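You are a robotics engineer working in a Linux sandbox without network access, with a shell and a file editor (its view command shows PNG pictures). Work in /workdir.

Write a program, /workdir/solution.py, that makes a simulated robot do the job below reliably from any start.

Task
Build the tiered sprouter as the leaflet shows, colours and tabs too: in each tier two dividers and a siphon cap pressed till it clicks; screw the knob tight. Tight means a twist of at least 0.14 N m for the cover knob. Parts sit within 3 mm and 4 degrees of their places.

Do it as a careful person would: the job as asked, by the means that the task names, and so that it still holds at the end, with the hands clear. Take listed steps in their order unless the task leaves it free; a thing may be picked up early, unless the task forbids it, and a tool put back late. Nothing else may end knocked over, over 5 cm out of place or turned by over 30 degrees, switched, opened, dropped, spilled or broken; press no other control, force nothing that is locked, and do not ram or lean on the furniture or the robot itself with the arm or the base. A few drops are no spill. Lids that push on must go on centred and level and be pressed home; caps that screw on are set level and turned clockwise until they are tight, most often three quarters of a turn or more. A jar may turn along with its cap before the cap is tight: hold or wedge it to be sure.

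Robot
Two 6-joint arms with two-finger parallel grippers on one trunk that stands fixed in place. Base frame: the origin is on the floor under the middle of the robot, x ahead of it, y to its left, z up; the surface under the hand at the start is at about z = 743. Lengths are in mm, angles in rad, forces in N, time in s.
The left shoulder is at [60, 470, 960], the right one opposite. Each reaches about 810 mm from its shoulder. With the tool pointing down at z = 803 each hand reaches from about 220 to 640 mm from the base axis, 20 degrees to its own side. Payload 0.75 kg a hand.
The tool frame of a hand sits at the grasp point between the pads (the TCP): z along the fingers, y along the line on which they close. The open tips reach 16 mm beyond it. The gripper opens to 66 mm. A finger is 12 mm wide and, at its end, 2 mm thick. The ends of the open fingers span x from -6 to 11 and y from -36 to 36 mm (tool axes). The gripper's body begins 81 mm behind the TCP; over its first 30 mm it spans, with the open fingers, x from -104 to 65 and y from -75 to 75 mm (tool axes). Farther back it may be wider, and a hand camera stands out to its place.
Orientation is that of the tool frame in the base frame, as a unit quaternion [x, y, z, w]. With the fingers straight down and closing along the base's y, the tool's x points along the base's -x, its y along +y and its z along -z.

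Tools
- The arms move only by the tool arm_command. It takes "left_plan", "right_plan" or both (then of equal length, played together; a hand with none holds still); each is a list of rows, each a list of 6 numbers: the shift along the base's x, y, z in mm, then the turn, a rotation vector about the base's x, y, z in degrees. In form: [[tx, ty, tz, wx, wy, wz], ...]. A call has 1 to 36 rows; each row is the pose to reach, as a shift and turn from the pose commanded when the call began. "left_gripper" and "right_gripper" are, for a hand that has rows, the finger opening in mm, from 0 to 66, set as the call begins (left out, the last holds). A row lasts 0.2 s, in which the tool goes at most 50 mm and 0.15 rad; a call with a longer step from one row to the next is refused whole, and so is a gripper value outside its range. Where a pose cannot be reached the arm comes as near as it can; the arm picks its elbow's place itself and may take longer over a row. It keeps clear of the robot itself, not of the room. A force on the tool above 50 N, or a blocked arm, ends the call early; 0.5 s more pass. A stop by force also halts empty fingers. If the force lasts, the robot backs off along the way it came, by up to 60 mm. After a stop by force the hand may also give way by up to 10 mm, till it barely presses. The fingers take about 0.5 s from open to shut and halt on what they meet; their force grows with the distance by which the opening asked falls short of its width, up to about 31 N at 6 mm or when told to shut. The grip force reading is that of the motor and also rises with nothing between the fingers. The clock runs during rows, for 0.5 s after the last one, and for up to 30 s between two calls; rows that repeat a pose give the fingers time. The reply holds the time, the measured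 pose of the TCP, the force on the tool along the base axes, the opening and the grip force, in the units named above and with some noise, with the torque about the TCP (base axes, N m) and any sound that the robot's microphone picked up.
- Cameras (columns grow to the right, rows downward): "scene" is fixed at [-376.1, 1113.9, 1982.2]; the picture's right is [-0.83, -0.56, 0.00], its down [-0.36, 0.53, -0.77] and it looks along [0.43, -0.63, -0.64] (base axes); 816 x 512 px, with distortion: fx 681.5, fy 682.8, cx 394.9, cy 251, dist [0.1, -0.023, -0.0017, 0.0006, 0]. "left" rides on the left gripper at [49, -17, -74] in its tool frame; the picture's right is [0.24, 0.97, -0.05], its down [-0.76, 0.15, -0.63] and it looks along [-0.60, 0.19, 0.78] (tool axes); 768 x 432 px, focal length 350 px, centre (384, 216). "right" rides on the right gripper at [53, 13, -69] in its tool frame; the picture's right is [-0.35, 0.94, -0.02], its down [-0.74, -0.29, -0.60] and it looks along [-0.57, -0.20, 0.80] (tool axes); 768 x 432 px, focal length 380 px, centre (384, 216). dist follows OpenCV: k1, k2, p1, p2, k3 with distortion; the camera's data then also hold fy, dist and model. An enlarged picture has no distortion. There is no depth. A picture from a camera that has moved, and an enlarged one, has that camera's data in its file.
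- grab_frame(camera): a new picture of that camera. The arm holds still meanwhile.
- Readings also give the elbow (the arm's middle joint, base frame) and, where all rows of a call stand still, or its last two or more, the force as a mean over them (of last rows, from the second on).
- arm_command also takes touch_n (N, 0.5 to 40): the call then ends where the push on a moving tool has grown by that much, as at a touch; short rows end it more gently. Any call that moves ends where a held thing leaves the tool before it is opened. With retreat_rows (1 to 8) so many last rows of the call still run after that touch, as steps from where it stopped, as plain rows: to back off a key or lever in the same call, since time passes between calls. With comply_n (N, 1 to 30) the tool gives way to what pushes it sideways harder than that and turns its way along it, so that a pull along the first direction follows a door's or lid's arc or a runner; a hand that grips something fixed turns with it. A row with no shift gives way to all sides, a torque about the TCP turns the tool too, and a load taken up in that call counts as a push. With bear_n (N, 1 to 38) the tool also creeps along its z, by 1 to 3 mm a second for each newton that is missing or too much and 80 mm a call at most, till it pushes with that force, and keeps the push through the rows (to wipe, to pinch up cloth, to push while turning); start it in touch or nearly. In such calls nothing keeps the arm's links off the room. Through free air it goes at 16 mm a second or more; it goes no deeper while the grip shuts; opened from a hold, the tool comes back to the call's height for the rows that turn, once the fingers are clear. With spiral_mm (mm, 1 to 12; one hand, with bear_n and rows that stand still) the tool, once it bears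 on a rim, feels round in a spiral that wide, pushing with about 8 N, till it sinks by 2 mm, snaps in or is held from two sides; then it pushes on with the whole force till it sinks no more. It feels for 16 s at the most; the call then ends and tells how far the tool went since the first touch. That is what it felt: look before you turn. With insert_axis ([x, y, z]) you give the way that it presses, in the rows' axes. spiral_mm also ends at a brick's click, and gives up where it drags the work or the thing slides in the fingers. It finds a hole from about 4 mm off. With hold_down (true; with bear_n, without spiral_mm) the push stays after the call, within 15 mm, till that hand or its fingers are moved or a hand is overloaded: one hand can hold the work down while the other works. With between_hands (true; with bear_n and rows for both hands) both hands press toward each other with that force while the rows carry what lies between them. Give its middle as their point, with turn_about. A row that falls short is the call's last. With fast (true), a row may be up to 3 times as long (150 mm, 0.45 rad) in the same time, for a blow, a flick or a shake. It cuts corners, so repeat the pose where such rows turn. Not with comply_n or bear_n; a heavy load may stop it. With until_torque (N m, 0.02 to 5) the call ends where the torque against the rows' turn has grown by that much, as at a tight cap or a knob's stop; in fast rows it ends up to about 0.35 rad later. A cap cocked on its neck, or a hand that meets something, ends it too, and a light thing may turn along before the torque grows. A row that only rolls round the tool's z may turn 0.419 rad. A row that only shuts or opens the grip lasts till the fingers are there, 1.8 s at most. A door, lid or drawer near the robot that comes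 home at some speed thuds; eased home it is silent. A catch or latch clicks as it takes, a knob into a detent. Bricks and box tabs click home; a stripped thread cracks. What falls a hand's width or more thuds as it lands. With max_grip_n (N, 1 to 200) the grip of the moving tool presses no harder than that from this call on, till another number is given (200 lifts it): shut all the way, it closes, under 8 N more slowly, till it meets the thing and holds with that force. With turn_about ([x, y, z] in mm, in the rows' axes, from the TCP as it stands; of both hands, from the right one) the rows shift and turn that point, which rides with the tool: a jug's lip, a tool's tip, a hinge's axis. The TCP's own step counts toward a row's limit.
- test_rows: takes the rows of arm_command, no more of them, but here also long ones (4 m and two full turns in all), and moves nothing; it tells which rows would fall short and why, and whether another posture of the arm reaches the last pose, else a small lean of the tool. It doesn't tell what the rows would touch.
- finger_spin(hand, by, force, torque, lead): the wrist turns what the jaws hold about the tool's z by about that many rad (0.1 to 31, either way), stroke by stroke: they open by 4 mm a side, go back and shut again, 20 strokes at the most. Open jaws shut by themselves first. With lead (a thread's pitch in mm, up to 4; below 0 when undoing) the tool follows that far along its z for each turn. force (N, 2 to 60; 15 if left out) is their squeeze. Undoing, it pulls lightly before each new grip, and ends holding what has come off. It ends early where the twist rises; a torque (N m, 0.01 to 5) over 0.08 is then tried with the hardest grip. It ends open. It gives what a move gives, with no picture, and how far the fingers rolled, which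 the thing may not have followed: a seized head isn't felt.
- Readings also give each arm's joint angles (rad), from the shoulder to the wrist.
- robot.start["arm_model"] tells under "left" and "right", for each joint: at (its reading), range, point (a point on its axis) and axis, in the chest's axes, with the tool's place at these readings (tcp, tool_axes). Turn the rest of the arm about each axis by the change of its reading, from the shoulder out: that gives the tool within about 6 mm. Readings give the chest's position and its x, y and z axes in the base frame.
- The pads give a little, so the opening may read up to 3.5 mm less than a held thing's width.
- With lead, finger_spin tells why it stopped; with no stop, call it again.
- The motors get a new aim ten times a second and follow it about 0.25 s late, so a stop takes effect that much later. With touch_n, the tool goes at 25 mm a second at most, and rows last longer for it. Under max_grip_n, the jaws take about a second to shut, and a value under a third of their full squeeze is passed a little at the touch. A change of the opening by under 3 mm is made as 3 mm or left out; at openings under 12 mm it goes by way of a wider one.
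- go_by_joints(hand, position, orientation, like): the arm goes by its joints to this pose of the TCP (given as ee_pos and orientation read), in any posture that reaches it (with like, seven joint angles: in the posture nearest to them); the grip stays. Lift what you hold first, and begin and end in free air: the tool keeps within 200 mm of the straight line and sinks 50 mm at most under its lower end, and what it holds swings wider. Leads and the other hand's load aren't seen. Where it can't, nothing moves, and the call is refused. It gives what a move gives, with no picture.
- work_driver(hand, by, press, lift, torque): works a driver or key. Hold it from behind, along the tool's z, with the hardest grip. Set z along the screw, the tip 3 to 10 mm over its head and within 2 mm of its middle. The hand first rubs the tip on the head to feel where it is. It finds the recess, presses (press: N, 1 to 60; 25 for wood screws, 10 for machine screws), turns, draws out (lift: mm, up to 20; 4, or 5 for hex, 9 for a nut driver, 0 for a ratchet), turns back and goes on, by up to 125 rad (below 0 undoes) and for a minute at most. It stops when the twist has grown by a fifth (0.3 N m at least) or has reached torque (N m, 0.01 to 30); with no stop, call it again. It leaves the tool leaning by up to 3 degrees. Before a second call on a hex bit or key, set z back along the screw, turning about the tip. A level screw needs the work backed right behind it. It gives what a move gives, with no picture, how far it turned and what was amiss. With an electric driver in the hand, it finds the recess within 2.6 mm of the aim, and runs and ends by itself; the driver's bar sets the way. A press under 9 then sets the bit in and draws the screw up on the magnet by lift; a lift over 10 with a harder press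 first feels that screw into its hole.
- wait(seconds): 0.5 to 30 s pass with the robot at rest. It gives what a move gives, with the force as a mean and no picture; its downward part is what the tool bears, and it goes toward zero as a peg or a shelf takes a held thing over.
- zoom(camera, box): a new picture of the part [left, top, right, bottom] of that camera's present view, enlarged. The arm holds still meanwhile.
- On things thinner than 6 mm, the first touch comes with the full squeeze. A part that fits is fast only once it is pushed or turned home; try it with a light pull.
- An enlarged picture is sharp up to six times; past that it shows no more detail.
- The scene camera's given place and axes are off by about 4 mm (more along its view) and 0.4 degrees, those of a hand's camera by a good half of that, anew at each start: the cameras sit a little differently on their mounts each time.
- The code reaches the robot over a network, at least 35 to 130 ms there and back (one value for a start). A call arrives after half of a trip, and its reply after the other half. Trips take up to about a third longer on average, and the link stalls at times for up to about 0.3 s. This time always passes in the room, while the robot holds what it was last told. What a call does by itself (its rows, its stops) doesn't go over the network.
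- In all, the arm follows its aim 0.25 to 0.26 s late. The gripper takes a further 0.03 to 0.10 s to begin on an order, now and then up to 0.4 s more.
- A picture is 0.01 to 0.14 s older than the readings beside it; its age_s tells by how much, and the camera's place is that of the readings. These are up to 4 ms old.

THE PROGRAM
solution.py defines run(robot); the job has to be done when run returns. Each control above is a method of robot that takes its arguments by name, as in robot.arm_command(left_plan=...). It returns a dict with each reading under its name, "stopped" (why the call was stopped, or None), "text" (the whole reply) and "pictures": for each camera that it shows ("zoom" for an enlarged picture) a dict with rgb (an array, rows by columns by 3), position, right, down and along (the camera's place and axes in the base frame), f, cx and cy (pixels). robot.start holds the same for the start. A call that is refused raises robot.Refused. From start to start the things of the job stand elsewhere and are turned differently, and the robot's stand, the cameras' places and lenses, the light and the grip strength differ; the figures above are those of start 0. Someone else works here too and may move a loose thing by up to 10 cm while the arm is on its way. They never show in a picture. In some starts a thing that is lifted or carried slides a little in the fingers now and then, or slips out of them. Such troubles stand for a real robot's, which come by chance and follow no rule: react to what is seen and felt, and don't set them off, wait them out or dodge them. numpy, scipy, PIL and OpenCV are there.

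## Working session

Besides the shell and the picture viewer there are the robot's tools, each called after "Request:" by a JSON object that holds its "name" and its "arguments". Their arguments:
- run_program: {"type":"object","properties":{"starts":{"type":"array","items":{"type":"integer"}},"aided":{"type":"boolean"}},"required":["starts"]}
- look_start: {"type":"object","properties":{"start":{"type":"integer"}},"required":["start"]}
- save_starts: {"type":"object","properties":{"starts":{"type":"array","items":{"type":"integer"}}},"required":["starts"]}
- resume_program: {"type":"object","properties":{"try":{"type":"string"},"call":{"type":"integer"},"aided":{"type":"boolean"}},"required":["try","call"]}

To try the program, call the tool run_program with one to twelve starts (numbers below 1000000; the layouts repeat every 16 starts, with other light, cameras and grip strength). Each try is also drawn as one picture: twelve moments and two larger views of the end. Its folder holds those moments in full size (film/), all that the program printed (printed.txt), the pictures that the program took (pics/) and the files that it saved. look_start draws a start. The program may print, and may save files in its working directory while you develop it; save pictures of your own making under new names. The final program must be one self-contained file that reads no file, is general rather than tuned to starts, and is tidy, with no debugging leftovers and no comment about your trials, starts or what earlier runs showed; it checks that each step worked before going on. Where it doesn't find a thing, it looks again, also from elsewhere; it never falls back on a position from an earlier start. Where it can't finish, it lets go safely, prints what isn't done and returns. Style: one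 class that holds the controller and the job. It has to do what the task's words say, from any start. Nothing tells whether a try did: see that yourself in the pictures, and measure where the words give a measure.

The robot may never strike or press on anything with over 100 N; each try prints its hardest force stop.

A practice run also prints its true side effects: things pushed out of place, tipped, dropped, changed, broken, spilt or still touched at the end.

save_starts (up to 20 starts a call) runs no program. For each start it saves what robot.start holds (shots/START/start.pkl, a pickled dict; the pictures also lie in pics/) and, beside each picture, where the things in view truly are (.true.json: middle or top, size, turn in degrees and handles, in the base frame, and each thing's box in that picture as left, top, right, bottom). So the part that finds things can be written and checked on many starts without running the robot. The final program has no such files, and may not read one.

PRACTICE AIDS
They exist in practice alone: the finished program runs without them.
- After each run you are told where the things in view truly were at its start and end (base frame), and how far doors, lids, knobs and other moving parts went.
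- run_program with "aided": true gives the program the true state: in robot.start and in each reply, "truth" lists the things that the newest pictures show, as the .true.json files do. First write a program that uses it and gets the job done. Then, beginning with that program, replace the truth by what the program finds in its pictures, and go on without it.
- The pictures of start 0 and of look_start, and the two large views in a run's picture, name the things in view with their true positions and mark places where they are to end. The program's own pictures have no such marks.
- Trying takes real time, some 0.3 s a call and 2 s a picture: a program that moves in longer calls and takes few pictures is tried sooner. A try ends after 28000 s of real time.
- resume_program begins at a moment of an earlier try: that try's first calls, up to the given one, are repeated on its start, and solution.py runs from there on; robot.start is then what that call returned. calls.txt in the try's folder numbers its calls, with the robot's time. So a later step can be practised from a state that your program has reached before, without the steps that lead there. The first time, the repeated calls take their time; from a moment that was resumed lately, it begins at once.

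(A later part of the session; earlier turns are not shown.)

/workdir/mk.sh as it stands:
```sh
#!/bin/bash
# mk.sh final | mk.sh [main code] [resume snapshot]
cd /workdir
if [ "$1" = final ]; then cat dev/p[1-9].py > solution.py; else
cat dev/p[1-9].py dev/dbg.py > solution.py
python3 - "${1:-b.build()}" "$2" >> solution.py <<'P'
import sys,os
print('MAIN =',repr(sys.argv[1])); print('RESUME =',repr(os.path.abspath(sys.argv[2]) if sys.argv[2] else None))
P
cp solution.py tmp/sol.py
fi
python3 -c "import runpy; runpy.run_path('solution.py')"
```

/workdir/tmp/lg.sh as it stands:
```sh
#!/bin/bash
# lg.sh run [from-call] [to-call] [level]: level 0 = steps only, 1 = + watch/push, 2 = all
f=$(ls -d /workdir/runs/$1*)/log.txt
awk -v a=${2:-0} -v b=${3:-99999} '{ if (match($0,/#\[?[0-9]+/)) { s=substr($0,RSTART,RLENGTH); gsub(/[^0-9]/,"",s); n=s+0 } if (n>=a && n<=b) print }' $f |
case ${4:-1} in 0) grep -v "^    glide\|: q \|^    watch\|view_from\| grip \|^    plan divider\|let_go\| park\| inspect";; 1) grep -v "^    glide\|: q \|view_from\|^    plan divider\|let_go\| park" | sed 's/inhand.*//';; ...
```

```bash
cd /workdir && sed -n 1,260p dev/p5.py
```

```text
    # ------------------------------------------------------------ choosing grips and places

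    def holds(self, thing):
        """Ways to take a thing as it lies: tool poses in its frame, and the width that each spans."""
        model, pose = thing.model, self.pose(thing)
        if model.twins is not None or lean(pose) < .3:
            grips = self.sized(model.grips) @ shift(*-TIP)
            if thing.parent in self.arms:
                beside = apply(inv(self.pose(thing.parent)) @ pose @ grips, [TIP, (0, 0, -30)])[..., X] - TIP[X]
                grips = grips[abs(beside).min(1) > 40]
            return grips, np.full(len(grips), model.across * self.size())
        tilts = np.arange(-45, 46, 7.5)
        heading = np.arctan2(pose[Y, Z], pose[X, Z])
        yaws = around(16 if lean(pose) > 2.8 else 4 if abs(lean(pose) - pi / 2) < .3 else 2)
        tips = shift((5 * abs(np.sin(radians(tilts))) - 6) * np.tan(radians(tilts))) @ pinches(shift(z=-6), tilts)
        grips = product(inv(pose) @ shift(*self.middle(thing)), turn(Z, heading + yaws), tips @ shift(*-TIP))
        return grips, np.where(abs(grips[:, Z, Y]) > .7, model.height, model.across) * self.size()

    @staticmethod
    def in_hand(thing, grips):
        """The grips, with a round thing's frame turned about its axis so that it lines up with the fingers."""
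        if thing.model.twins is not None:
            return grips
        roll = np.where(abs(grips[:, Z, Y]) > .7, np.arctan2(grips[:, Y, Z], grips[:, X, Z]),
                        np.arctan2(-grips[:, X, Y], grips[:, Y, Y]))
        return turn(Z, -roll) @ grips

    def effort(self, arm, poses):
        """The cost of holding the tool at the poses and a little above them."""
        return ((self.solve(arm, poses)[1] + self.solve(arm, shift(z=45) @ poses)[1]) / 2 + 2 * (pi - lean(poses)) ** 2
                + norm(poses[:, :2, 3] - arm.shoulder[:2], axis=1) / 500)

    def crowding(self, arm, poses, opening, thing):
        room = self.clearance(arm, poses, opening, but=thing)
        return (np.maximum(7 - room.fingers, 0) / 4) ** 3 + (np.maximum(16 - room.body, 0) / 8) ** 3

    def plan(self, thing, goals, costs=0., limit=25., but=None):
        """The cheapest way to carry the thing to one of the goal poses, with any free arm but one, or None.

        The more often a grip on the thing has failed, the more the choice varies.
        """
        takes, widths = self.holds(thing)
        grips, best = self.in_hand(thing, takes), Record(cost=limit, arm=None)
        gapes = widths + thing.model.gape - thing.model.across
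        for arm, gape in [(arm, gape) for arm in self.arms if not arm.held and arm is not but for gape in set(gapes)]:
            taking = np.where(gapes == gape, self.effort(arm, self.pose(thing) @ takes), np.inf)
            taking += min(thing.fumbles, 3) * np.random.default_rng(thing.fumbles).random(len(takes))
            usable = np.flatnonzero(taking < best.cost)
            taking[usable] += self.crowding(arm, self.pose(thing) @ takes[usable], gape, thing)
            usable = np.argsort(taking)[:min((taking < best.cost).sum(), 12000 // len(goals))]
            leaves = product(goals, grips[usable])
            totals = self.effort(arm, leaves) + (np.resize(costs, len(goals))[:, None] + taking[usable]).ravel()
            for batch in np.array_split(np.argsort(totals), len(totals) // 60 + 1):
                if not len(batch) or totals[batch[0]] >= best.cost:
                    break
                totals[batch] += self.crowding(arm, leaves[batch], gape, thing)
                if totals[batch].min() < best.cost:
                    goal, grip = divmod(batch[totals[batch].argmin()], len(usable))
                    best = Record(cost=totals[batch].min(), arm=arm, thing=thing, goal=goals[goal], gape=gape,
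                                  take=takes[usable[grip]], grip=grips[usable[grip]], width=widths[usable[grip]])
        return best if best.arm else None

    def room_round(self, points, but):
        """How far points lie, seen from above, from all known things but one."""
        taken = np.zeros(CELLS.shape[:2], 'u1')
        for thing in self.known():
            if thing is not but:
                fill_hull(taken, ((apply(self.placing(thing), thing.model.corners)[:, :2] - MAP_LOW) / MAP_CELL)[:, ::-1], 1)
        return self.distance_to(taken > 0, points)

    def evenness(self, points):
        """How far the bare table or the bare board reaches round the points."""
        return np.max([self.distance_to(self.ground_votes.argmax(0) != kind, points) for kind in (TABLE, BOARD)], 0)

    def free_spots(self, thing, arm):
        """A few places on even, bare ground in easy reach of the arm."""
        kinds, even = self.ground_votes.argmax(0), self.evenness(CELLS)
        cost = (6 * ramp(even, 30, 8) ** 2 + 3 * ramp(self.room_round(CELLS, thing), 90, 0) ** 2
                + 9 * ramp(self.beyond(CELLS), 0, 60) ** 2 + norm(CELLS - self.middle(thing)[:2], axis=2) / 400)
        reach = norm(CELLS - arm.shoulder[:2], axis=2)
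        cost += ((reach - 390) / 130) ** 2
        cost[(even < 10) | (reach > 560)] = np.inf
        spots, costs = [], []
        while len(spots) < 5 and np.isfinite(cost).any():
            cell = np.unravel_index(cost.argmin(), cost.shape)
            spots.append(shift(*CELLS[cell], self.level(self.board if kinds[cell] == BOARD else self.table)))
            costs.append(cost[cell])
            cost[norm(CELLS - CELLS[cell], axis=2) < 45] = np.inf
        return np.reshape(spots, (-1, 4, 4)), np.array(costs)

    def resting_places(self, thing, arm):
        """Poses in which to let a thing go on the ground, those into which it settles from them, and their costs."""
        spots, costs = self.free_spots(thing, arm)
        leans = radians([(0, 0), (-8, 0), (8, 0), (-16, 0), (16, 0), (-90, -90), (90, 90), (-105, -90), (105, 90)])
        leans = leans if thing.model.twins is None else leans[:1]
        goals, rests = (product(spots, turn(Z, around(12)), turn(Y, angles)) for angles in leans.T)
        for poses in (goals, rests):
            poses[:, Z, 3] += poses[:, Z, 3] - apply(self.placing(thing, poses), thing.model.corners)[..., Z].min(1)
        points = apply(self.placing(thing, rests), np.vstack([thing.model.corners * share for share in (.35, .7, 1)]))
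        return goals, rests, (np.repeat(costs, 12 * len(leans)) + 15 * (lean(goals) - lean(rests)) ** 2
                              + 30 * ramp(self.room_round(points, thing).min(1), 20, 0)
                              + 10 * ramp(self.evenness(points).min(1), 10, 0))

    def site_cost(self, poses):
        """How awkward it would be for the arms to build on a base at these poses."""
        left, right = (norm(poses[:, :2, 3] - arm.shoulder[:2], axis=1) for arm in self.arms)
        crosswise = abs((unit(poses[:, :2, 3] - self.right.shoulder[:2]) * poses[:, :2, X]).sum(1))
        rim = apply(self.placing(self.base, poses), np.vstack([rounded(78, 58, 6, 0)[::4], circle(58, 0, count=4)]))
        return ((np.maximum(left - 510, 0) / 35) ** 2 + 2 * ramp(left, 535, 550) + (np.maximum(right - 560, 0) / 70) ** 2
                + (np.maximum(right - 540, 0) * crosswise / 25) ** 2 + 12 * ramp(np.minimum(left, right), 530, 560) ** 2
                + 4 * ramp(self.room_round(rim, self.base).min(1), 35, 0) ** 2)

    def sites(self):
        """Poses for the base on bare table, and their costs."""
        here = self.pose(self.base)
        under = gap_to(BASE, apply(inv(self.placing(self.base)), np.dstack([CELLS, CELLS[..., 0] * 0 + here[Z, 3]]))) < 10
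        blocked = (self.ground_votes.argmax(0) != TABLE) & ~under | (self.ground_votes.argmax(0) == BOARD) & ~under
        blocked = cv2.morphologyEx(blocked.astype('u1'), cv2.MORPH_OPEN, np.ones((5, 5))) > 0
        poses = product(shift(*np.meshgrid(np.arange(280, 520, 10), np.arange(-100, 130, 10)), here[Z, 3]),
                        turn(Z, around(24)))
        corners = apply(self.placing(self.base, poses), block(np.linspace(-78, 78, 9), np.linspace(-58, 58, 7), (0,)))
        costs = (self.site_cost(poses) + 20 * ramp(self.distance_to(blocked, corners).min(1), 14, -2) ** 2
                 + 20 * ramp(self.beyond(poses[:, :3, 3]), -55, -20) ** 2
                 + norm(poses[:, :3, 3] - here[:3, 3], axis=1) / 200 + .3 * (1 - poses[:, :3, X] @ here[:3, X]))
        order = np.argsort(costs)[:40]
        return poses[order], costs[order]

    # ------------------------------------------------------------ handling

    def make_way(self, arm, pose):
        """Takes the other hand away if it is empty and near the pose."""
        other = self.other(arm)
        if not other.held and norm((apply(self.pose(other), (0, 0, -90)) - apply(pose, (0, 0, -90)))[:2]) < 200:
            self.park(other)

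    def pick(self, move):
        """Takes the thing from the ground or the other hand. False if it has gone or isn't in the fingers."""
        arm, thing, giver = move.arm, move.thing, move.thing.parent
        pose = self.pose(thing) @ move.take
        up = unit((0, 0, 1) - pose[Z, Y] * pose[:3, Y])
        self.make_way(arm, pose)
        self.travel(arm, shift(*15 * up) @ pose @ shift(z=-42), OPEN)
        for height in (24, 0):
            least = .63 if height and thing.model is DIVIDER else .55
            seen = self.track(thing, [self.look(arm, [thing])], (1.5, 1.5, .3, 0, 0, .02), least)
            thing.doubted = bool(height) and not (seen or thing.doubted)
            if thing.doubted:
                self.lose(thing)
                return False
            self.glide(arm, shift(*height * up) @ self.pose(thing) @ move.take, tries=3, tolerance=.8, opening=move.gape)
        if norm((self.pose(thing) @ move.take - self.pose(arm))[:3, 3]) < 7:
            self.grip(arm, 0)
        if not max(.4 * move.width, move.width - 4) < arm.width < 1.05 * move.width + 2.8:
            self.grip(arm, move.gape)
            self.glide(arm, shift(*40 * up) @ self.pose(arm))
            thing.fumbles += 1
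            self.lose(thing)
            return False
        arm.held, arm.move, move.origin, move.bias = thing, move, self.pose(thing), arm.bias.copy()
        self.put(thing, arm, self.pose(arm) @ inv(move.grip), thing.model.play, apply(self.pose(arm), TIP))
        if giver in self.arms:
            self.release(giver.move)
            giver.held = None
            self.glide(giver, self.pose(giver) @ shift(z=-50))
            self.park(giver)
        self.glide(arm, shift(z=25) @ self.pose(arm), tries=3, tolerance=4)
        return self.holding(move)

    def holding(self, move):
        """Whether the thing is still between the fingers."""
        if move.arm.held and move.arm.width < .5 * move.width:
            move.arm.held = None
            self.lose(move.thing)
        return move.arm.held is not None

    def carrying(self, move, pose):
        """The tool's pose that gives the held thing this one, or as nearly as level as the arm can reach."""
        grip = inv(self.pose(move.thing)) @ self.pose(move.arm)
        swing = change_between(pose @ grip, pose @ move.grip) * (0, 0, 0, 1, 1, 1)
        poses = np.array([nudged(pose, share * swing) @ grip for share in np.linspace(0, 1, 9)])
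        return poses[np.argmax(np.r_[np.isfinite(self.solve(move.arm, poses[:-1])[1]), True])]

    def let_go(self, move, parent, pose, deviations):
        arm = move.arm
        self.release(move)
        arm.held, arm.bias = None, move.bias
        self.put(move.thing, parent, pose, deviations)
        self.glide(arm, shift(z=45) @ self.pose(arm))

    def set_down(self, move, rest):
        """Puts the held thing on the ground at the goal, from where it settles into the resting pose."""
        arm, thing = move.arm, move.thing
        self.make_way(arm, self.carrying(move, move.goal))
        self.travel(arm, self.carrying(move, shift(z=18) @ move.goal))
        if not self.holding(move):
            return False
        if thing.model not in (BASE, DIVIDER):
            self.track_held(thing, [self.look(arm, [thing])])
        self.glide(arm, self.carrying(move, shift(z=6) @ move.goal))
        self.glide(arm, self.carrying(move, shift(z=-1.5) @ move.goal), .1, free=False)
        level = np.inf
        while (move.goal @ move.grip)[Z, 3] + 4 < self.level(arm) < level - 2:
            level = self.level(arm)
            self.sink(arm, 4)
        surface, rise, _ = self.resting(thing)
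        self.let_go(move, surface, rest, (3, 3, min(rise, 1.5), .005, .005, .05))
        self.anchor(thing, arm.camera)
        self.grip(arm, OPEN)
        if not self.track(thing, [self.look(arm, [thing])], least=.7):
            self.lose(thing)
        return thing.known

    def put_back(self, arm):
        """Sets what the arm holds down where it came from; a divider, whose rack is narrow, goes on bare ground."""
        if arm.held:
            move = arm.move
            move.goal = move.origin
            if move.thing.model is DIVIDER:
                goals, _, costs = self.resting_places(move.thing, arm)
                costs += self.effort(arm, goals @ move.grip) + self.crowding(arm, goals @ move.grip, move.gape, move.thing)
                move.goal = goals[costs.argmin()]
            self.set_down(move, move.goal)

    def stand_by(self, move):
        """Puts the free hand where it sees the support and is out of the working hand's way."""
        watcher = self.other(move.arm)
        point = apply(self.placing(move.support), (0, 0, -15 if move.thing is self.knob else 30))
        self.make_way(watcher, shift(*point) @ DOWN)
        sweep = turn(Z, around(10 if move.thing is self.knob else 1))
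        move.arm.bound_for = product(shift(z=(0, 45, 90)), self.over(move), sweep, move.grip)
        corners = move.thing.model.corners
        details = apply(self.placing(move.thing, self.over(move)), block(*np.linspace(corners.min(0), corners.max(0), 3).T))
        self.view_from(watcher, point, 310, 40, self.outward(watcher, point), details)
        move.arm.bound_for = []

    def watcher(self, move):
        """The free arm, back at its post if it had to make way."""
        if self.other(move.arm).parked:
            self.stand_by(move)
        return self.other(move.arm)

    def find_stack(self, move):
        """Makes sure, before the working hand shades it, of where the stack stands."""
        watcher = self.watcher(move)
        for least, elevation, swing in ((.55, 55, 0), (.45, 65, .7), (.4, 50, -.7), (.35, 75, 0)):
            self.loosen(self.base, SKID)
            if self.track(move.support, [self.look(watcher, [move.support])], least=least):
                return
            point = self.middle(move.support)
            self.view_from(watcher, point, 380, elevation, self.outward(watcher, point) + swing)
            view, memory = self.look(watcher), self.remember(self.base)
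            self.loosen(self.base, (40, 40, 0, 0, 0, .2))
            if not self.relocate(move.support, view, 140):
                self.recall(self.base, memory)
                self.loosen(self.base, 4 * SKID)
                self.track(move.support, [view])
            self.stand_by(move)
        raise RuntimeError(f'the {move.support.name} was not found again')
```

```bash
cd /workdir && rm -rf runs/035_* && ./mk.sh && sed -n 260,545p dev/p5.py
```

```text
    def watch(self, move, touched=False):
        """Measures with both cameras how the thing stands to its support. False if it isn't seen."""
        views = [self.look(arm, [move.support, move.thing], 10) for arm in (self.watcher(move), move.arm)]
        slack = 4 if touched and move.thing.model is not TIER else 1
        found = self.track_held(move.thing, views, slack) if move.arm.held else self.track(move.thing, views, least=.45)
        if found and move.support is not self.base:
            for slack, least in ((.8 if touched else .2, .4), (3, .65)):
                memory = self.remember(self.base)
                self.loosen(self.base, slack * SKID)
                if self.track(move.support, views, least=least):
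                    return True
            self.recall(self.base, memory)
        return found

    def over(self, move, height=0.):
        """The thing's pose at some height over its place."""
        return self.pose(move.support) @ shift(z=height * self.size()) @ move.place

    def misfit(self, move):
        """How far the thing is beside its place, how high over it its highest foot is, and how much it leans."""
        model, miss = move.thing.model, change_between(self.over(move), self.pose(move.thing))
        corners = apply(inv(self.over(move)) @ self.placing(move.thing), model.corners)
        return Record(aside=norm(miss[:2]) + (model.twins is not None) * model.radius * abs(miss[5]) / 2,
                      height=miss[Z] / self.size(), top=(corners[:, Z] / self.size() - model.corners[:, Z]).max(),
                      lean=norm(miss[3:5]))

    def steer(self, move, height, pace, aside=UPRIGHT, **options):
        self.glide(move.arm, self.carrying(move, self.over(move, height) @ aside), pace, **options)

    def line_up(self, move, height, aside, touched):
        """Brings the held thing, by sight, level and to some height over its place. False if it is lost or stays askew."""
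        for _ in range(3):
            self.steer(move, height, .2, aside, tries=2, tolerance=1)
            if not (self.holding(move) and self.watch(move, touched)):
                break
            if self.misfit(move).aside < 3 and self.misfit(move).lean < .03:
                break
        return self.holding(move) and self.misfit(move).lean < .08

    def close_in(self, move, gate, aside):
        """Brings the held thing, by the joint readings, to where sinking a little takes it through the gate."""
        slope = at_point(joint_twists(links(move.arm.shoulder, move.arm.joints)), self.over(move, gate)[:3, 3])[:3, 1]
        drift = slope[:2] / slope[Z]
        for step in range(7):
            miss = change_between(self.over(move, gate) @ aside, self.pose(move.thing))
            if step and norm(miss[:2] - drift * miss[Z]) + move.thing.model.radius * abs(miss[5]) / 2 < .45 + .05 * step:
                break
            above = np.clip(miss[Z] - 1.2, 2, 5)
            self.glide(move.arm, self.carrying(move, shift(*drift * above, above) @ self.over(move, gate) @ aside), .1)

    def knob_caught(self, move):
        """Whether the held knob has caught on its thread: then the cover follows a light pull."""
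        arm, start = move.arm, self.pose(move.arm)
        self.glide(arm, shift(z=4) @ start, .05, tries=2, tolerance=.6, free=False)
        lift, level, memory = self.level(arm) - start[Z, 3], self.level(self.cover), self.remember(self.cover)
        self.track(self.cover, [self.look(one, [self.cover]) for one in self.arms], (.7, .7, 4, .02, .02, .005), .4)
        rise = self.level(self.cover) - level
        self.recall(self.cover, memory)
        self.glide(arm, start, .05, free=False)
        return rise > max(lift / 2, 1)

    def is_past(self, move, gate):
        """Whether the held thing has got below the height at which its way is narrow."""
        if self.misfit(move).top < gate - 1 or move.thing is self.knob:
            self.watch(move, True)
        return self.misfit(move).top < gate - 1.8 or (move.thing is self.knob and self.knob_caught(move))

    def thread(self, move, gate, spread):
        """Tries, a little differently each time, to get the held thing through a narrow part of its way."""
        for attempt, aside in enumerate(shift(*spread * FEELERS.T)):
            if not self.line_up(move, gate + 6, aside, attempt > 0):
                return False
            self.close_in(move, gate, aside)
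            self.sink(move.arm, self.misfit(move).height - gate + 5)
            for depth, radius in zip((3.3, 2.6, 2.6, 2.6), (*move.thing.model.stirs, 0)):
                if not self.holding(move):
                    return False
                if (self.misfit(move).height < gate - depth or not radius) and self.is_past(move, gate):
                    return True
                if radius:
                    back = (self.over(move) @ aside - self.pose(move.thing))[:2, 3]
                    self.stir(move.arm, radius, (*.7 * back, -.6))
        return False

    def lower(self, move, attempt):
        """Brings the held thing down to its place. Later attempts feel round more widely and need less to be seen."""
        gates, spread = move.thing.model.gates, SPREADS[attempt] * (1.6 if move.thing in self.large else 1)
        self.travel(move.arm, self.carrying(move, self.over(move, gates[0] + 22)))
        if not (self.holding(move) and (self.watch(move) or attempt)):
            return False
        if not all(self.thread(move, gate, spread) for gate in gates):
            return False
        if move.thing is self.knob:
            return True
        self.steer(move, -1.5, .08, free=False)
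        for push in (12, 17):
            if self.holding(move) and self.misfit(move).height > 2.5:
                self.bear(move.arm, push)
        return self.holding(move) and self.misfit(move).height < 3.2

    def snap(self, arm):
        """Pushes down harder and harder till a click is heard, or till the fingers slide."""
        level = self.level(arm)
        for push in (16, 23, 30, 36, 41):
            if not self.clicked() and not arm.adrift and self.level(arm) > level - 4:
                self.bear(arm, push)

    def clicked(self):
        return 'snap' in self.sounds or 'click' in self.sounds

    def approach(self, move):
        """Brings the handier hand, as upright as it can be, over a thing that stands in its place."""
        grips = self.holds(move.thing)[0]
        poses = self.over(move) @ grips
        costs = np.array([self.solve(arm, shift(z=12) @ poses)[1] + self.crowding(arm, poses, move.gape, move.thing)
                          + 20 * (pi - lean(poses)) + (arm is not move.arm) for arm in self.arms])
        side, grip = np.unravel_index(costs.argmin(), costs.shape)
        changed, move.arm, move.grip = self.arms[side] is not move.arm, self.arms[side], grips[grip]
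        if changed:
            self.stand_by(move)
        self.travel(move.arm, self.over(move, 45) @ move.grip, move.gape)

    def press(self, move, push):
        """Presses on a cap's bevel with both fingertips, which centre on it and drive it down as they close."""
        arm, pose = move.arm, self.over(move, 10.5) @ move.grip
        self.glide(arm, shift(z=8) @ pose, tries=2, tolerance=1, opening=22 * self.size())
        self.glide(arm, pose, .1, tries=4)
        self.grip(arm, 13 * self.size())
        self.sink(arm, 5)
        for force in (12, push):
            self.bear(arm, force)
        self.grip(arm, 9.5 * self.size())
        self.snap(arm)
        if arm.force[Z] > 14:
            self.bear(arm, 10)
        self.grip(arm, 14 * self.size())
        self.release(move)
        self.glide(arm, shift(z=35) @ pose)

    def click_home(self, move):
        """Presses the held cap, which is on its stem, till it clicks: in the grip, then from above."""
        self.snap(move.arm)
        self.let_go(move, move.support, self.over(move), (.5, .5, .5, .008, .008, 0))
        for push in (15, 21, 27, 18, 31):
            if self.clicked():
                return True
            self.approach(move)
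            self.find_stack(move)
            if not self.watch(move, True):
                self.lose(move.thing)
                return False
            self.press(move, push)
        return self.clicked()

    def watch_knob(self, move):
        """Measures the stack, which may have turned along, and the knob's height. False if the knob isn't seen."""
        views = [self.look(self.watcher(move), [*self.tiers, self.knob], 20), self.look(move.arm)]
        for thing in (*self.tiers, self.cover):
            self.put(thing, thing.parent, self.pose(thing.parent) @ thing.place, SEATED)
        turning = np.eye(len(self.state))[self.base.at[5]]
        for slack, angle in ((2, 0), (4, 0), (10, -.12), (10, -.3), (20, -.5), (20, -.7)):
            self.loosen(self.base, slack * SKID)
            if self.track(self.cover, views, guess=angle * turning):
                break
        for tier in self.tiers[:0:-1]:
            self.track(tier, views[:1], least=.4)
        return self.track(self.knob, views, (.1, .1, 1, 0, 0, 0), .5)

    def shear(self):
        """The shift that would bring the cover straight over the middle tier."""
        return (self.pose(self.tiers[1]) - self.pose(self.cover))[:3, 3] * (1, 1, 0)

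    def take_knob(self, move, roll):
        """Grips the knob on its stud with the wrist at this roll, drawing it a little toward the stack's middle."""
        arm, shear = move.arm, self.shear()
        pose = shift(*shear / max(1.3, norm(shear))) @ self.over(move, self.misfit(move).height) @ move.grip
        self.follow(arm, [np.r_[arm.joints[:5], roll]])
        self.glide(arm, pose @ turn(Z, roll - self.solve(arm, pose)[0][5]), tries=4, tolerance=.6)
        self.grip(arm, 0)

    def release(self, move):
        self.follow(move.arm, [move.arm.joints], free=False)
        self.grip(move.arm, move.gape)

    def roll(self, arm, angle):
        """Turns the wrist clockwise and returns the twist that is felt."""
        self.send(arm, [arm.aim + (0, 0, 0, 0, 0, angle)])
        return self.reply[f'{arm.name}_torque'][Z]

    def stroke(self, move, idle):
        """Turns the knob as far as the wrist goes, in short steps when its seat is near. True once it resists."""
        arm = move.arm
        step = 2 * ROLL / (3 if self.misfit(move).height > 2.8 else 24)
        self.sink(arm, 1.5)
        for _ in range(round((ROLL - arm.joints[5]) / step)):
            if self.roll(arm, step) > idle + .06 and np.mean([self.roll(arm, .02) for _ in range(2)]) > idle + .05:
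                return True
        return False

    def tighten(self, move, idle):
        """Twists the seated knob, and bears down if need be so that the stack does not turn along. True once tight."""
        arm, twists, level, width = move.arm, [0, 0], self.level(move.arm), move.arm.width
        for more in (0, 7, 0, 6, 6):
            if arm.joints[5] > ROLL or self.level(arm) < level - 6 or arm.width < width - 1:
                break
            if more:
                self.bear(arm, arm.force[Z] + more, 0)
            twists += [self.roll(arm, .04) - idle for _ in range(3)]
            if np.mean(twists[-3:]) > 1.5 * TIGHT:
                break
        return np.convolve(twists, np.ones(3) / 3).max() > 1.25 * TIGHT

    def straighten(self, move):
        """Takes up the play that the turning has left in the stack, whose lower half has given way like its upper."""
        beyond = self.shear() / 2
        for _ in range(3):
            if norm(self.shear() + beyond) > 1.1:
                self.take_knob(move, np.clip(move.arm.joints[5], -2, 2))
                self.watch_knob(move)
                if norm(self.shear() + beyond) > .9:
                    self.glide(move.arm, shift(*self.shear() + beyond) @ self.pose(move.arm), .05, tries=2, free=False)
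                self.release(move)
                self.watch_knob(move)

    def screw(self, move):
        """Lets go of the knob on its stud and screws it down, stroke by stroke. False if it has come off."""
        self.let_go(move, self.cover, self.over(move, 7), (.3, .3, 1.5, .01, .01, 0))
        self.approach(move)
        if pi - lean(move.grip) > .01:
            raise RuntimeError('the knob is too far away to be turned')
        arm, seen, tight, idle = move.arm, self.watch_knob(move), False, None
        for _ in range(14):
            if tight or not seen:
                break
            self.take_knob(move, -ROLL)
            idle = np.mean([self.roll(arm, .04) for _ in range(6)][1:]) if idle is None else idle
            tight = self.stroke(move, idle) and self.tighten(move, idle)
            self.release(move)
            seen = self.watch_knob(move)
            tight = tight and self.misfit(move).height < 1.2
        if tight:
            self.straighten(move)
        self.release(move)
        self.glide(arm, shift(z=45) @ self.pose(arm))
        if not (tight or seen):
            self.lose(self.knob)
        elif not tight:
            raise RuntimeError('the knob does not screw down tight')
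        return tight

    def hold_aside(self, move):
        """Takes the held thing away from over the stack."""
        arm, point = move.arm, self.middle(move.support)
        if norm((self.middle(move.thing) - point)[:2]) < 130:
            clear = move.thing.model.gates[0] + 25
            self.glide(arm, shift(z=max(clear - self.misfit(move).height, 0)) @ self.pose(arm), .15)
            self.travel(arm, shift(*180 * unit((arm.shoulder - point)[:2])) @ self.over(move, clear) @ move.grip)

    def seat(self, move, attempt):
        """Sets the held thing into its place, or back on the ground if it won't go in. Tells whether it sits right."""
        arm, thing = move.arm, move.thing
        self.sounds = ''
        self.hold_aside(move)
        self.find_stack(move)
        if not (arm.held and self.lower(move, attempt)):
            if arm.held:
                self.hold_aside(move)
            self.put_back(arm)
            return False
        if thing is self.knob:
            return self.screw(move)
        if thing.model is CAP:
            return self.click_home(move)
        self.let_go(move, move.support, self.pose(thing), (1, 1, 1.5, .02, .02, .01))
        self.grip(arm, OPEN)
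        if not self.watch(move, True):
            self.view_from(arm, self.middle(thing), 250, 60)
            self.loosen(thing, (2, 2, 3, .05, .05, .03))
            if not self.watch(move, True):
                return False
        if self.misfit(move).aside > 6.5 or self.misfit(move).top > 4:
            return False
        aside = change_between(self.over(move), self.pose(thing)) * (.7, .7, 0, 0, 0, .7)
        self.put(thing, move.support, nudged(self.over(move), aside), SEATED)
        return True
```

Request:
{"name": "run_program", "arguments": {"starts": [131,134,135,136,137,138], "aided": true}}

```text
start 131: the program ran to its end; ended at 841 s after 571 calls; force stops 0; side effects: none; picture: runs/057_start131/film.png
truly, at the start (base frame, mm): sprouter base middle [433.0, 11.0, 758.0], turned 65.0 degrees; green tier middle [473.0, -195.0, 765.0], turned 91.0 degrees; bed divider middle [503.0, -381.0, 757.0], turned 82.0 degrees; bed divider middle [508.0, -413.0, 757.0], turned 79.0 degrees; yellow tier middle [446.0, 348.0, 765.0], turned 10.0 degrees; bed divider middle [488.0, -462.0, 757.0], turned 85.0 degrees; bed divider middle [642.0, -361.0, 757.0], turned 94.0 degrees; orange tier middle [607.0, -191.0, 765.0], turned 85.0 degrees; bed divider middle [664.0, -382.0, 757.0], turned 95.0 degrees; bed divider middle [640.0, -454.0, 757.0], turned 88.0 degrees; sprouter cover middle [474.0, 196.0, 760.0], turned -162.0 degrees; siphon cap middle [563.0, 383.0, 744.0], turned 105.0 degrees; siphon cap middle [436.0, 439.0, 746.0], turned 131.0 degrees; siphon cap middle [318.0, 141.0, 752.0], turned 163.0 degrees; cover knob middle [241.0, 388.0, 749.0], turned 70.0 degrees; siphon board middle [395.0, 263.0, 740.0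], turned 11.0 degrees
truly, at the end (base frame, mm): sprouter base middle [360.0, 27.0, 758.0], turned -2.0 degrees; green tier middle [369.0, 28.0, 794.0], turned -2.0 degrees; bed divider middle [386.0, 29.0, 830.0], turned 178.0 degrees; yellow tier middle [351.0, 30.0, 830.0], turned 178.0 degrees; bed divider middle [335.0, 32.0, 866.0], turned 178.0 degrees; orange tier middle [369.0, 30.0, 866.0], turned -2.0 degrees; bed divider middle [385.0, 30.0, 866.0], turned 178.0 degrees; bed divider middle [335.0, 31.0, 830.0], turned 178.0 degrees; sprouter cover middle [474.0, 196.0, 760.0], turned -162.0 degrees; siphon cap middle [308.0, 32.0, 830.0], turned 117.0 degrees; siphon cap middle [436.0, 439.0, 746.0], turned 131.0 degrees; cover knob middle [241.0, 388.0, 749.0], turned 70.0 degrees; siphon board middle [395.0, 263.0, 740.0], turned 11.0 degrees; divider board middle [561.0, -298.0, 746.0], turned -86.0 degrees
Stopped: the siphon cap 1 cannot be reached. Not fitted: cover, siphon cap 1, knob.

start 134: the program ran to its end; ended at 1339 s after 876 calls; force stops 0; side effects: none; picture: runs/057_start134/film.png
truly, at the start (base frame, mm): sprouter base middle [445.0, -31.0, 763.0], turned -75.0 degrees; green tier middle [582.0, -211.0, 771.0], turned 104.0 degrees; bed divider middle [427.0, -395.0, 762.0], turned 116.0 degrees; bed divider middle [447.0, -422.0, 762.0], turned 99.0 degrees; yellow tier middle [333.0, 130.0, 770.0], turned -67.0 degrees; bed divider middle [438.0, -465.0, 762.0], turned -60.0 degrees; bed divider middle [606.0, -340.0, 762.0], turned -67.0 degrees; orange tier middle [466.0, 209.0, 770.0], turned 114.0 degrees; bed divider middle [601.0, -399.0, 762.0], turned 99.0 degrees; bed divider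 middle [623.0, -426.0, 762.0], turned 100.0 degrees; sprouter cover middle [433.0, -246.0, 766.0], turned 90.0 degrees; siphon cap middle [464.0, 350.0, 757.0], turned -88.0 degrees; siphon cap middle [459.0, 415.0, 757.0], turned -12.0 degrees; siphon cap middle [301.0, 397.0, 749.0], turned -22.0 degrees; cover knob middle [330.0, 362.0, 759.0], turned -147.0 degrees; siphon board middle [383.0, 234.0, 745.0], turned -72.0 degrees
truly, at the end (base frame, mm): sprouter base middle [344.0, -39.0, 763.0], turned -166.0 degrees; green tier middle [335.0, -43.0, 801.0], turned -166.0 degrees; yellow tier middle [353.0, -38.0, 838.0], turned 14.0 degrees; orange tier middle [335.0, -42.0, 874.0], turned -166.0 degrees; sprouter cover middle [344.0, -40.0, 906.0], turned -167.0 degrees; cover knob middle [344.0, -40.0, 922.0], turned -99.0 degrees; siphon board middle [383.0, 258.0, 745.0], turned -73.0 degrees; divider board middle [508.0, -304.0, 751.0], turned -81.0 degrees
The sprouter is built and its knob is tight.

start 135: the program ran to its end; ended at 1332 s after 915 calls; force stops 0; side effects: none; picture: runs/057_start135/film.png
truly, at the start (base frame, mm): sprouter base middle [520.0, -28.0, 764.0], turned 52.0 degrees; green tier middle [540.0, -303.0, 771.0], turned -90.0 degrees; bed divider middle [365.0, -421.0, 763.0], turned 101.0 degrees; bed divider middle [371.0, -464.0, 763.0], turned 97.0 degrees; yellow tier middle [377.0, -291.0, 771.0], turned 82.0 degrees; bed divider middle [371.0, -499.0, 763.0], turned 97.0 degrees; bed divider middle [529.0, -409.0, 763.0], turned 93.0 degrees; orange tier middle [626.0, 177.0, 772.0], turned 93.0 degrees; bed divider middle [544.0, -455.0, 763.0], turned 86.0 degrees; bed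 divider middle [524.0, -500.0, 763.0], turned -73.0 degrees; sprouter cover middle [476.0, 174.0, 767.0], turned -80.0 degrees; siphon cap middle [718.0, 301.0, 751.0], turned 46.0 degrees; siphon cap middle [611.0, 362.0, 760.0], turned -66.0 degrees; siphon cap middle [447.0, 307.0, 760.0], turned -99.0 degrees; cover knob middle [400.0, 420.0, 753.0], turned 76.0 degrees; divider board middle [462.0, -359.0, 753.0], turned -94.0 degrees
truly, at the end (base frame, mm): sprouter base middle [391.0, -44.0, 764.0], turned 91.0 degrees; green tier middle [391.0, -34.0, 800.0], turned 91.0 degrees; yellow tier middle [391.0, -52.0, 834.0], turned -90.0 degrees; orange tier middle [391.0, -34.0, 868.0], turned 90.0 degrees; sprouter cover middle [391.0, -42.0, 898.0], turned -91.0 degrees; cover knob middle [391.0, -42.0, 913.0], turned -94.0 degrees; divider board middle [462.0, -359.0, 753.0], turned -94.0 degrees; siphon board middle [541.0, 239.0, 747.0], turned -90.0 degrees
The sprouter is built and its knob is tight.

start 136: the program ran to its end; ended at 1476 s after 1003 calls; force stops 0; side effects: none; picture: runs/057_start136/film.png
truly, at the start (base frame, mm): sprouter base middle [509.0, 31.0, 763.0], turned 21.0 degrees; green tier middle [526.0, 322.0, 770.0], turned 98.0 degrees; bed divider middle [373.0, -322.0, 762.0], turned 94.0 degrees; bed divider middle [376.0, -358.0, 762.0], turned 109.0 degrees; yellow tier middle [516.0, -154.0, 771.0], turned 97.0 degrees; bed divider middle [366.0, -392.0, 762.0], turned 99.0 degrees; bed divider middle [495.0, -319.0, 762.0], turned -74.0 degrees; orange tier middle [362.0, -185.0, 771.0], turned 92.0 degrees; bed divider middle [510.0, -356.0, 762.0], turned 116.0 degrees;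 bed divider middle [513.0, -380.0, 762.0], turned 121.0 degrees; sprouter cover middle [393.0, 288.0, 765.0], turned 99.0 degrees; siphon cap middle [606.0, 294.0, 758.0], turned -28.0 degrees; siphon cap middle [616.0, 489.0, 750.0], turned -48.0 degrees; siphon cap middle [313.0, 307.0, 758.0], turned 77.0 degrees; cover knob middle [314.0, 396.0, 759.0], turned 161.0 degrees; divider board middle [442.0, -249.0, 751.0], turned -86.0 degrees
truly, at the end (base frame, mm): sprouter base middle [377.0, 50.0, 763.0], turned -31.0 degrees; green tier middle [386.0, 45.0, 800.0], turned -31.0 degrees; yellow tier middle [370.0, 55.0, 835.0], turned 148.0 degrees; orange tier middle [386.0, 45.0, 870.0], turned -32.0 degrees; sprouter cover middle [378.0, 50.0, 901.0], turned 147.0 degrees; cover knob middle [378.0, 50.0, 916.0], turned 73.0 degrees; siphon board middle [446.0, 348.0, 745.0], turned -83.0 degrees; divider board middle [442.0, -249.0, 751.0], turned -86.0 degrees
The sprouter is built and its knob is tight.

start 137: the program ran to its end; ended at 1433 s after 955 calls; force stops 0; side effects: none; picture: runs/057_start137/film.png
truly, at the start (base frame, mm): sprouter base middle [386.0, 9.0, 762.0], turned 64.0 degrees; green tier middle [491.0, 258.0, 769.0], turned 108.0 degrees; bed divider middle [411.0, -346.0, 761.0], turned 98.0 degrees; bed divider middle [430.0, -373.0, 761.0], turned 108.0 degrees; yellow tier middle [402.0, -201.0, 769.0], turned 101.0 degrees; bed divider middle [405.0, -419.0, 761.0], turned -58.0 degrees; bed divider middle [549.0, -302.0, 761.0], turned 88.0 degrees; orange tier middle [342.0, 240.0, 769.0], turned -81.0 degrees; bed divider middle [562.0, -347.0, 761.0], turned 92.0 degrees; bed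 divider middle [555.0, -387.0, 761.0], turned -92.0 degrees; sprouter cover middle [533.0, -167.0, 765.0], turned 97.0 degrees; siphon cap middle [587.0, 399.0, 749.0], turned -65.0 degrees; siphon cap middle [500.0, 407.0, 756.0], turned -51.0 degrees; siphon cap middle [290.0, 344.0, 756.0], turned -80.0 degrees; cover knob middle [310.0, 389.0, 758.0], turned -14.0 degrees; divider board middle [476.0, -269.0, 750.0], turned -82.0 degrees
truly, at the end (base frame, mm): sprouter base middle [351.0, 25.0, 762.0], turned -15.0 degrees; green tier middle [360.0, 23.0, 798.0], turned -16.0 degrees; yellow tier middle [343.0, 28.0, 833.0], turned 164.0 degrees; orange tier middle [361.0, 23.0, 869.0], turned -17.0 degrees; sprouter cover middle [351.0, 26.0, 899.0], turned 162.0 degrees; cover knob middle [351.0, 26.0, 915.0], turned 179.0 degrees; siphon board middle [423.0, 289.0, 744.0], turned -85.0 degrees; divider board middle [476.0, -269.0, 750.0], turned -82.0 degrees
The sprouter is built and its knob is tight.

start 138: the program ran to its end; ended at 1326 s after 886 calls; force stops 0; side effects: none; picture: runs/057_start138/film.png
truly, at the start (base frame, mm): sprouter base middle [360.0, -60.0, 763.0], turned -111.0 degrees; green tier middle [413.0, 170.0, 769.0], turned -99.0 degrees; bed divider middle [303.0, -415.0, 762.0], turned 84.0 degrees; bed divider middle [299.0, -451.0, 762.0], turned 84.0 degrees; yellow tier middle [549.0, 137.0, 769.0], turned -104.0 degrees; bed divider middle [299.0, -492.0, 762.0], turned 66.0 degrees; bed divider middle [472.0, -419.0, 762.0], turned 86.0 degrees; orange tier middle [454.0, -289.0, 770.0], turned -102.0 degrees; bed divider middle [467.0, -459.0, 762.0], turned 88.0 degrees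; bed divider middle [433.0, -483.0, 762.0], turned 81.0 degrees; sprouter cover middle [316.0, -280.0, 765.0], turned 84.0 degrees; siphon cap middle [668.0, 230.0, 749.0], turned -24.0 degrees; siphon cap middle [590.0, 326.0, 757.0], turned -75.0 degrees; siphon cap middle [412.0, 349.0, 757.0], turned -152.0 degrees; cover knob middle [384.0, 337.0, 759.0], turned -55.0 degrees; divider board middle [384.0, -355.0, 751.0], turned -96.0 degrees
truly, at the end (base frame, mm): sprouter base middle [346.0, -20.0, 763.0], turned -106.0 degrees; green tier middle [344.0, -29.0, 799.0], turned -106.0 degrees; yellow tier middle [348.0, -11.0, 834.0], turned 74.0 degrees; orange tier middle [343.0, -29.0, 869.0], turned -107.0 degrees; sprouter cover middle [346.0, -20.0, 900.0], turned 73.0 degrees; cover knob middle [346.0, -20.0, 915.0], turned 105.0 degrees; divider board middle [384.0, -355.0, 751.0], turned -96.0 degrees; siphon board middle [490.0, 208.0, 745.0], turned -100.0 degrees
The sprouter is built and its knob is tight.
```

```bash
cd /workdir && python3 tmp/su.py 057 | cut -c1-420; W=170 tmp/lg.sh 057_start131 520 571 2 | tail -40; ls runs/057_start131/snap | grep -v '^[0-9]'
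```

```text
057/131 56 Bp!s |88 Tp:. |121 Dp:.:. |167 Dp:.:. |209 Crpsp:. |263 Tp:. |295 Dp:.~:.~ |340 Dp:.~:. |381 Crpsrpsp:.~ |449 Tp:.~ |482 Dp:.~:.~ |529 Dp:.~:. |569 Cr GIVEUP the siphon cap 1 cannot be reached END 571 841.3
057/134 56 Bp!s |90 Tp:.~ |122 Dp:.:. |159 Dp:.~:. |207 Crpsp:.~ |260 TpL?p:.~ |300 Dp:.~:. |338 Dp:.:. |382 Crpsrpsp:. |451 TpL?p:. |490 Dp:.~:. |532 Dp:.:. |569 CrpsL?rpsrpsp:. |658 Vp:. |687 Kp:.ooooooot END 876 1339.2
057/135 48 Bp!!!s |83 Tp:. |114 Dp:.:. |151 Dp:.~:. |196 Crpsp:. |248 Tp:. |280 Dp:.~:.~ |324 Dp:.:. |367 Crpsrpsp:.~ |431 Tp:.~ |463 Dp:.~:.~ |501 Dp:.~:.~ |544 Crpsrpsp!:.~ |612 Vp:. |641 Kp:.k.oooototooot END 915 1332.3
057/136 54 Bp!!!s |83 Tp:.~ |117 Dp:.:.~ |158 Dp:.~:. |205 CLrps?rpsp:.P#! |309 Tp:. |338 Dp:.~:. |383 DpsXp:.~:.~ |452 Crpsrpsp:.~P# |535 Tp:. |565 Dp:.:. |606 Drpsp:.:. |661 Crpsrpsp:.~P#! |746 Vp:. |779 Kp:.k.oooooootot END 1003 1476.3
057/137 44 Bps |75 Tp:.~~.~ |117 Dp:.:. |152 Dp:.:. |195 Crpsp:.P |271 TpL?p:. |318 Dp:.:. |364 Dp:.:. |403 Crpsrpsp:.P |487 Tp:. |523 Dp:.~:. |572 Dp!:.:. |615 Crpsrpsp:.P# |702 Vp:. |739 K!p:.oooooooot END 955 1433.3
057/138 58 Bps |87 Tp:. |121 Dp:.:. |166 Dp:.:.~ |211 Crpsrpsp:.~ |284 Tp:. |320 Dp:.:. |355 Dp:.:.~ |396 Crpsrpsp:. |462 Tp:. |494 Dp:.~:. |540 Dp:.~:. |577 CrpsrpsL?p:. |644 Vp:. |673 Kp:.k.ooooooot END 886 1325.6
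  #[545, 546] lr orange tier: q 0.88 sc 0.83 sh 0.60 su 1 at [376.  28. 867.] err [ 7.3 -2.   0.8] yaw -0.3 tilt 0.1/0
    watch True off [-0.8 -0.4 42.5] [-0.2 -0.3 -0. ] inhand [-1.1  0.2 -0.1 -0.3  0.2 -0.2]
    glide x1 off [-0.2 -0.8 -0.9] [-0.4 -0.6 -0.1] F [-2.  -1.7  1.3] w 3.0
    glide x1 off [-0.2 -0.3  0.6] [-0.4 -0.5 -0.1] F [-1.6 -2.4  2.5] w 3.0
    glide x1 off [-0.  -0.6 -1.2] [-0.7 -0.4 -0.1] F [-4.6 -4.4 -0.1] w 3.0
    glide x1 off [ 0.1  0.1 -1. ] [-0.4 -0.4 -0.1] F [ 2.8  3.4 -2.6] w 3.0
    #552 stir 3: moved [-2.5  1.1 -8. ] h 31.2 -> 23.2 off [-1.7  0.4] F [-6.  -0.6 -1. ]
  #[553, 554] lr divider 5: q 0.91 sc 0.84 sh 0.77 su 0 at [391.  27. 891.] err [ 6.8 -2.3  1.3] yaw -0.2 tilt 0.3/0
  #[553, 554] lr orange tier: q 0.84 sc 0.81 sh 0.58 su 1 at [377.  28. 867.] err [ 6.6 -2.1  0.9] yaw -0.3 tilt 0.1/0
    watch True off [-1.6 -0.5 24.6] [-0.3  0.1  0.2] inhand [-1.5  0.2 -0.2 -0.1 -0.5 -0.3]
    #554 past 32 True: h 23.2 top 24.2 -> 23.9 off [-1.7  0.4] -> [-1.4  1. ]
#554 t=819 thread . 18 1
#554 t=819 line_up . 24 [0.0, 0.0, 0.0] False
    glide x1 off [ 0.5  0.3 -0.2] [-0.1 -0.4  0.1] F [-1.  -1.6  0.4] w 3.0
  #[556, 557] lr divider 5: q 0.92 sc 0.88 sh 0.76 su 0 at [393.  27. 891.] err [ 6.8 -2.6  0.5] yaw -0.2 tilt 0.3/0
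  #[556, 557] lr orange tier: q 0.81 sc 0.81 sh 0.59 su 1 at [377.  28. 867.] err [ 6.6 -2.1  0.9] yaw -0.3 tilt 0.1/0
    watch True off [ 0.6  0.2 24.7] [-0.2 -0.4  0.2] inhand [-1.4  0.3 -0.1 -0.2 -0.4 -0.3]
    glide x1 off [0.5 0.  1.2] [-0.  -0.3  0.1] F [ 0.1 -1.5  1.1] w 3.0
    glide x1 off [-0.2 -0.3 -2.2] [-0.   0.  -0.2] F [-5.1 -6.9 -1. ] w 3.0
  #[561, 562] lr divider 5: q 0.97 sc 0.89 sh 0.68 su 0 at [392.  27. 881.] err [ 7.5 -1.9  0.8] yaw -0.3 tilt 0.7/1
  #[561, 562] lr orange tier: q 0.87 sc 0.82 sh 0.57 su 1 at [376.  28. 867.] err [ 7.1 -2.2  0.9] yaw -0.2 tilt 0.1/0
    watch True off [-0.3 -0.2 14. ] [-0.3  0.5 -0.1] inhand [-1.6  0.3 -0.2 -0.3 -0.7 -0.4]
    #562 past 18 True: h 13.4 top 13.9 -> 13.7 off [-0.9  0.2] -> [-0.3  0.2]
    glide x1 off [0.4 0.3 1.5] [0.1 0.1 0.1] F [2.  2.5 6.6] w 3.0
#563 t=828 let_go . orange tier [392.0, 28.0, 854.0] [1.0, 1.0, 1.5, 0.02, 0.02, 0.01]
    #565 grip ((17.167771821730476),) w 16.9 N 0.1 F [ 0.5 -0.1  1.4]
    glide x1 off [-0.4 -2.4 -3.2] [-0.6  0.2  0.1] F [ 0.4  0.3 -4.3] w 16.9
    #567 grip (66.0,) w 66.0 N 0.0 F [-0.5  0.1 -3.8]
  #[568, 569] lr divider 5: q 0.79 sc 0.85 sh 0.83 su 0 at [392.  28. 867.] err [ 6.9 -2.4  1. ] yaw -0.1 tilt 0.5/0
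  #[568, 569] lr orange tier: q 0.88 sc 0.83 sh 0.62 su 1 at [376.  28. 867.] err [ 7.  -2.1  0.9] yaw -0.3 tilt 0.1/0
    watch True off [0.5 0.3 0. ] [-0.1 -0.6  0. ] inhand [ 0.1 -0.   0.  -0.2 -0.7 -0. ]
#569 t=833 add ['siphon cap 1', 'siphon cap 2', 'siphon cap 3'] orange tier [50.0, 0.0, 10.0]
#569 t=833 restage ['siphon cap 1']
    plan siphon cap 1 None
GIVEUP the siphon cap 1 cannot be reached
#569 t=833 put_back left
#569 t=833 put_back right
#569 t=833 park left
#570 t=837 park right
END 571 841.3 cpu 50.811908779
add_0088.pkl
add_0121.pkl
add_0167.pkl
add_0209.pkl
add_0263.pkl
add_0295.pkl
add_0340.pkl
add_0381.pkl
add_0449.pkl
add_0482.pkl
add_0529.pkl
add_0569.pkl
end_0571.pkl
place_base_0056.pkl
restage_0216.pkl
restage_0381.pkl
restage_0400.pkl
restage_0569.pkl
seat_0101.pkl
seat_0133.pkl
seat_0178.pkl
seat_0245.pkl
seat_0274.pkl
seat_0306.pkl
seat_0352.pkl
seat_0431.pkl
seat_0460.pkl
seat_0494.pkl
seat_0539.pkl
survey_0004.pkl
thread_0105.pkl
thread_0137.pkl
thread_0149.pkl
thread_0182.pkl
thread_0191.pkl
thread_0249.pkl
thread_0279.pkl
thread_0310.pkl
thread_0325.pkl
thread_0356.pkl
thread_0365.pkl
thread_0435.pkl
thread_0464.pkl
thread_0498.pkl
thread_0508.pkl
thread_0543.pkl
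thread_0554.pkl
```

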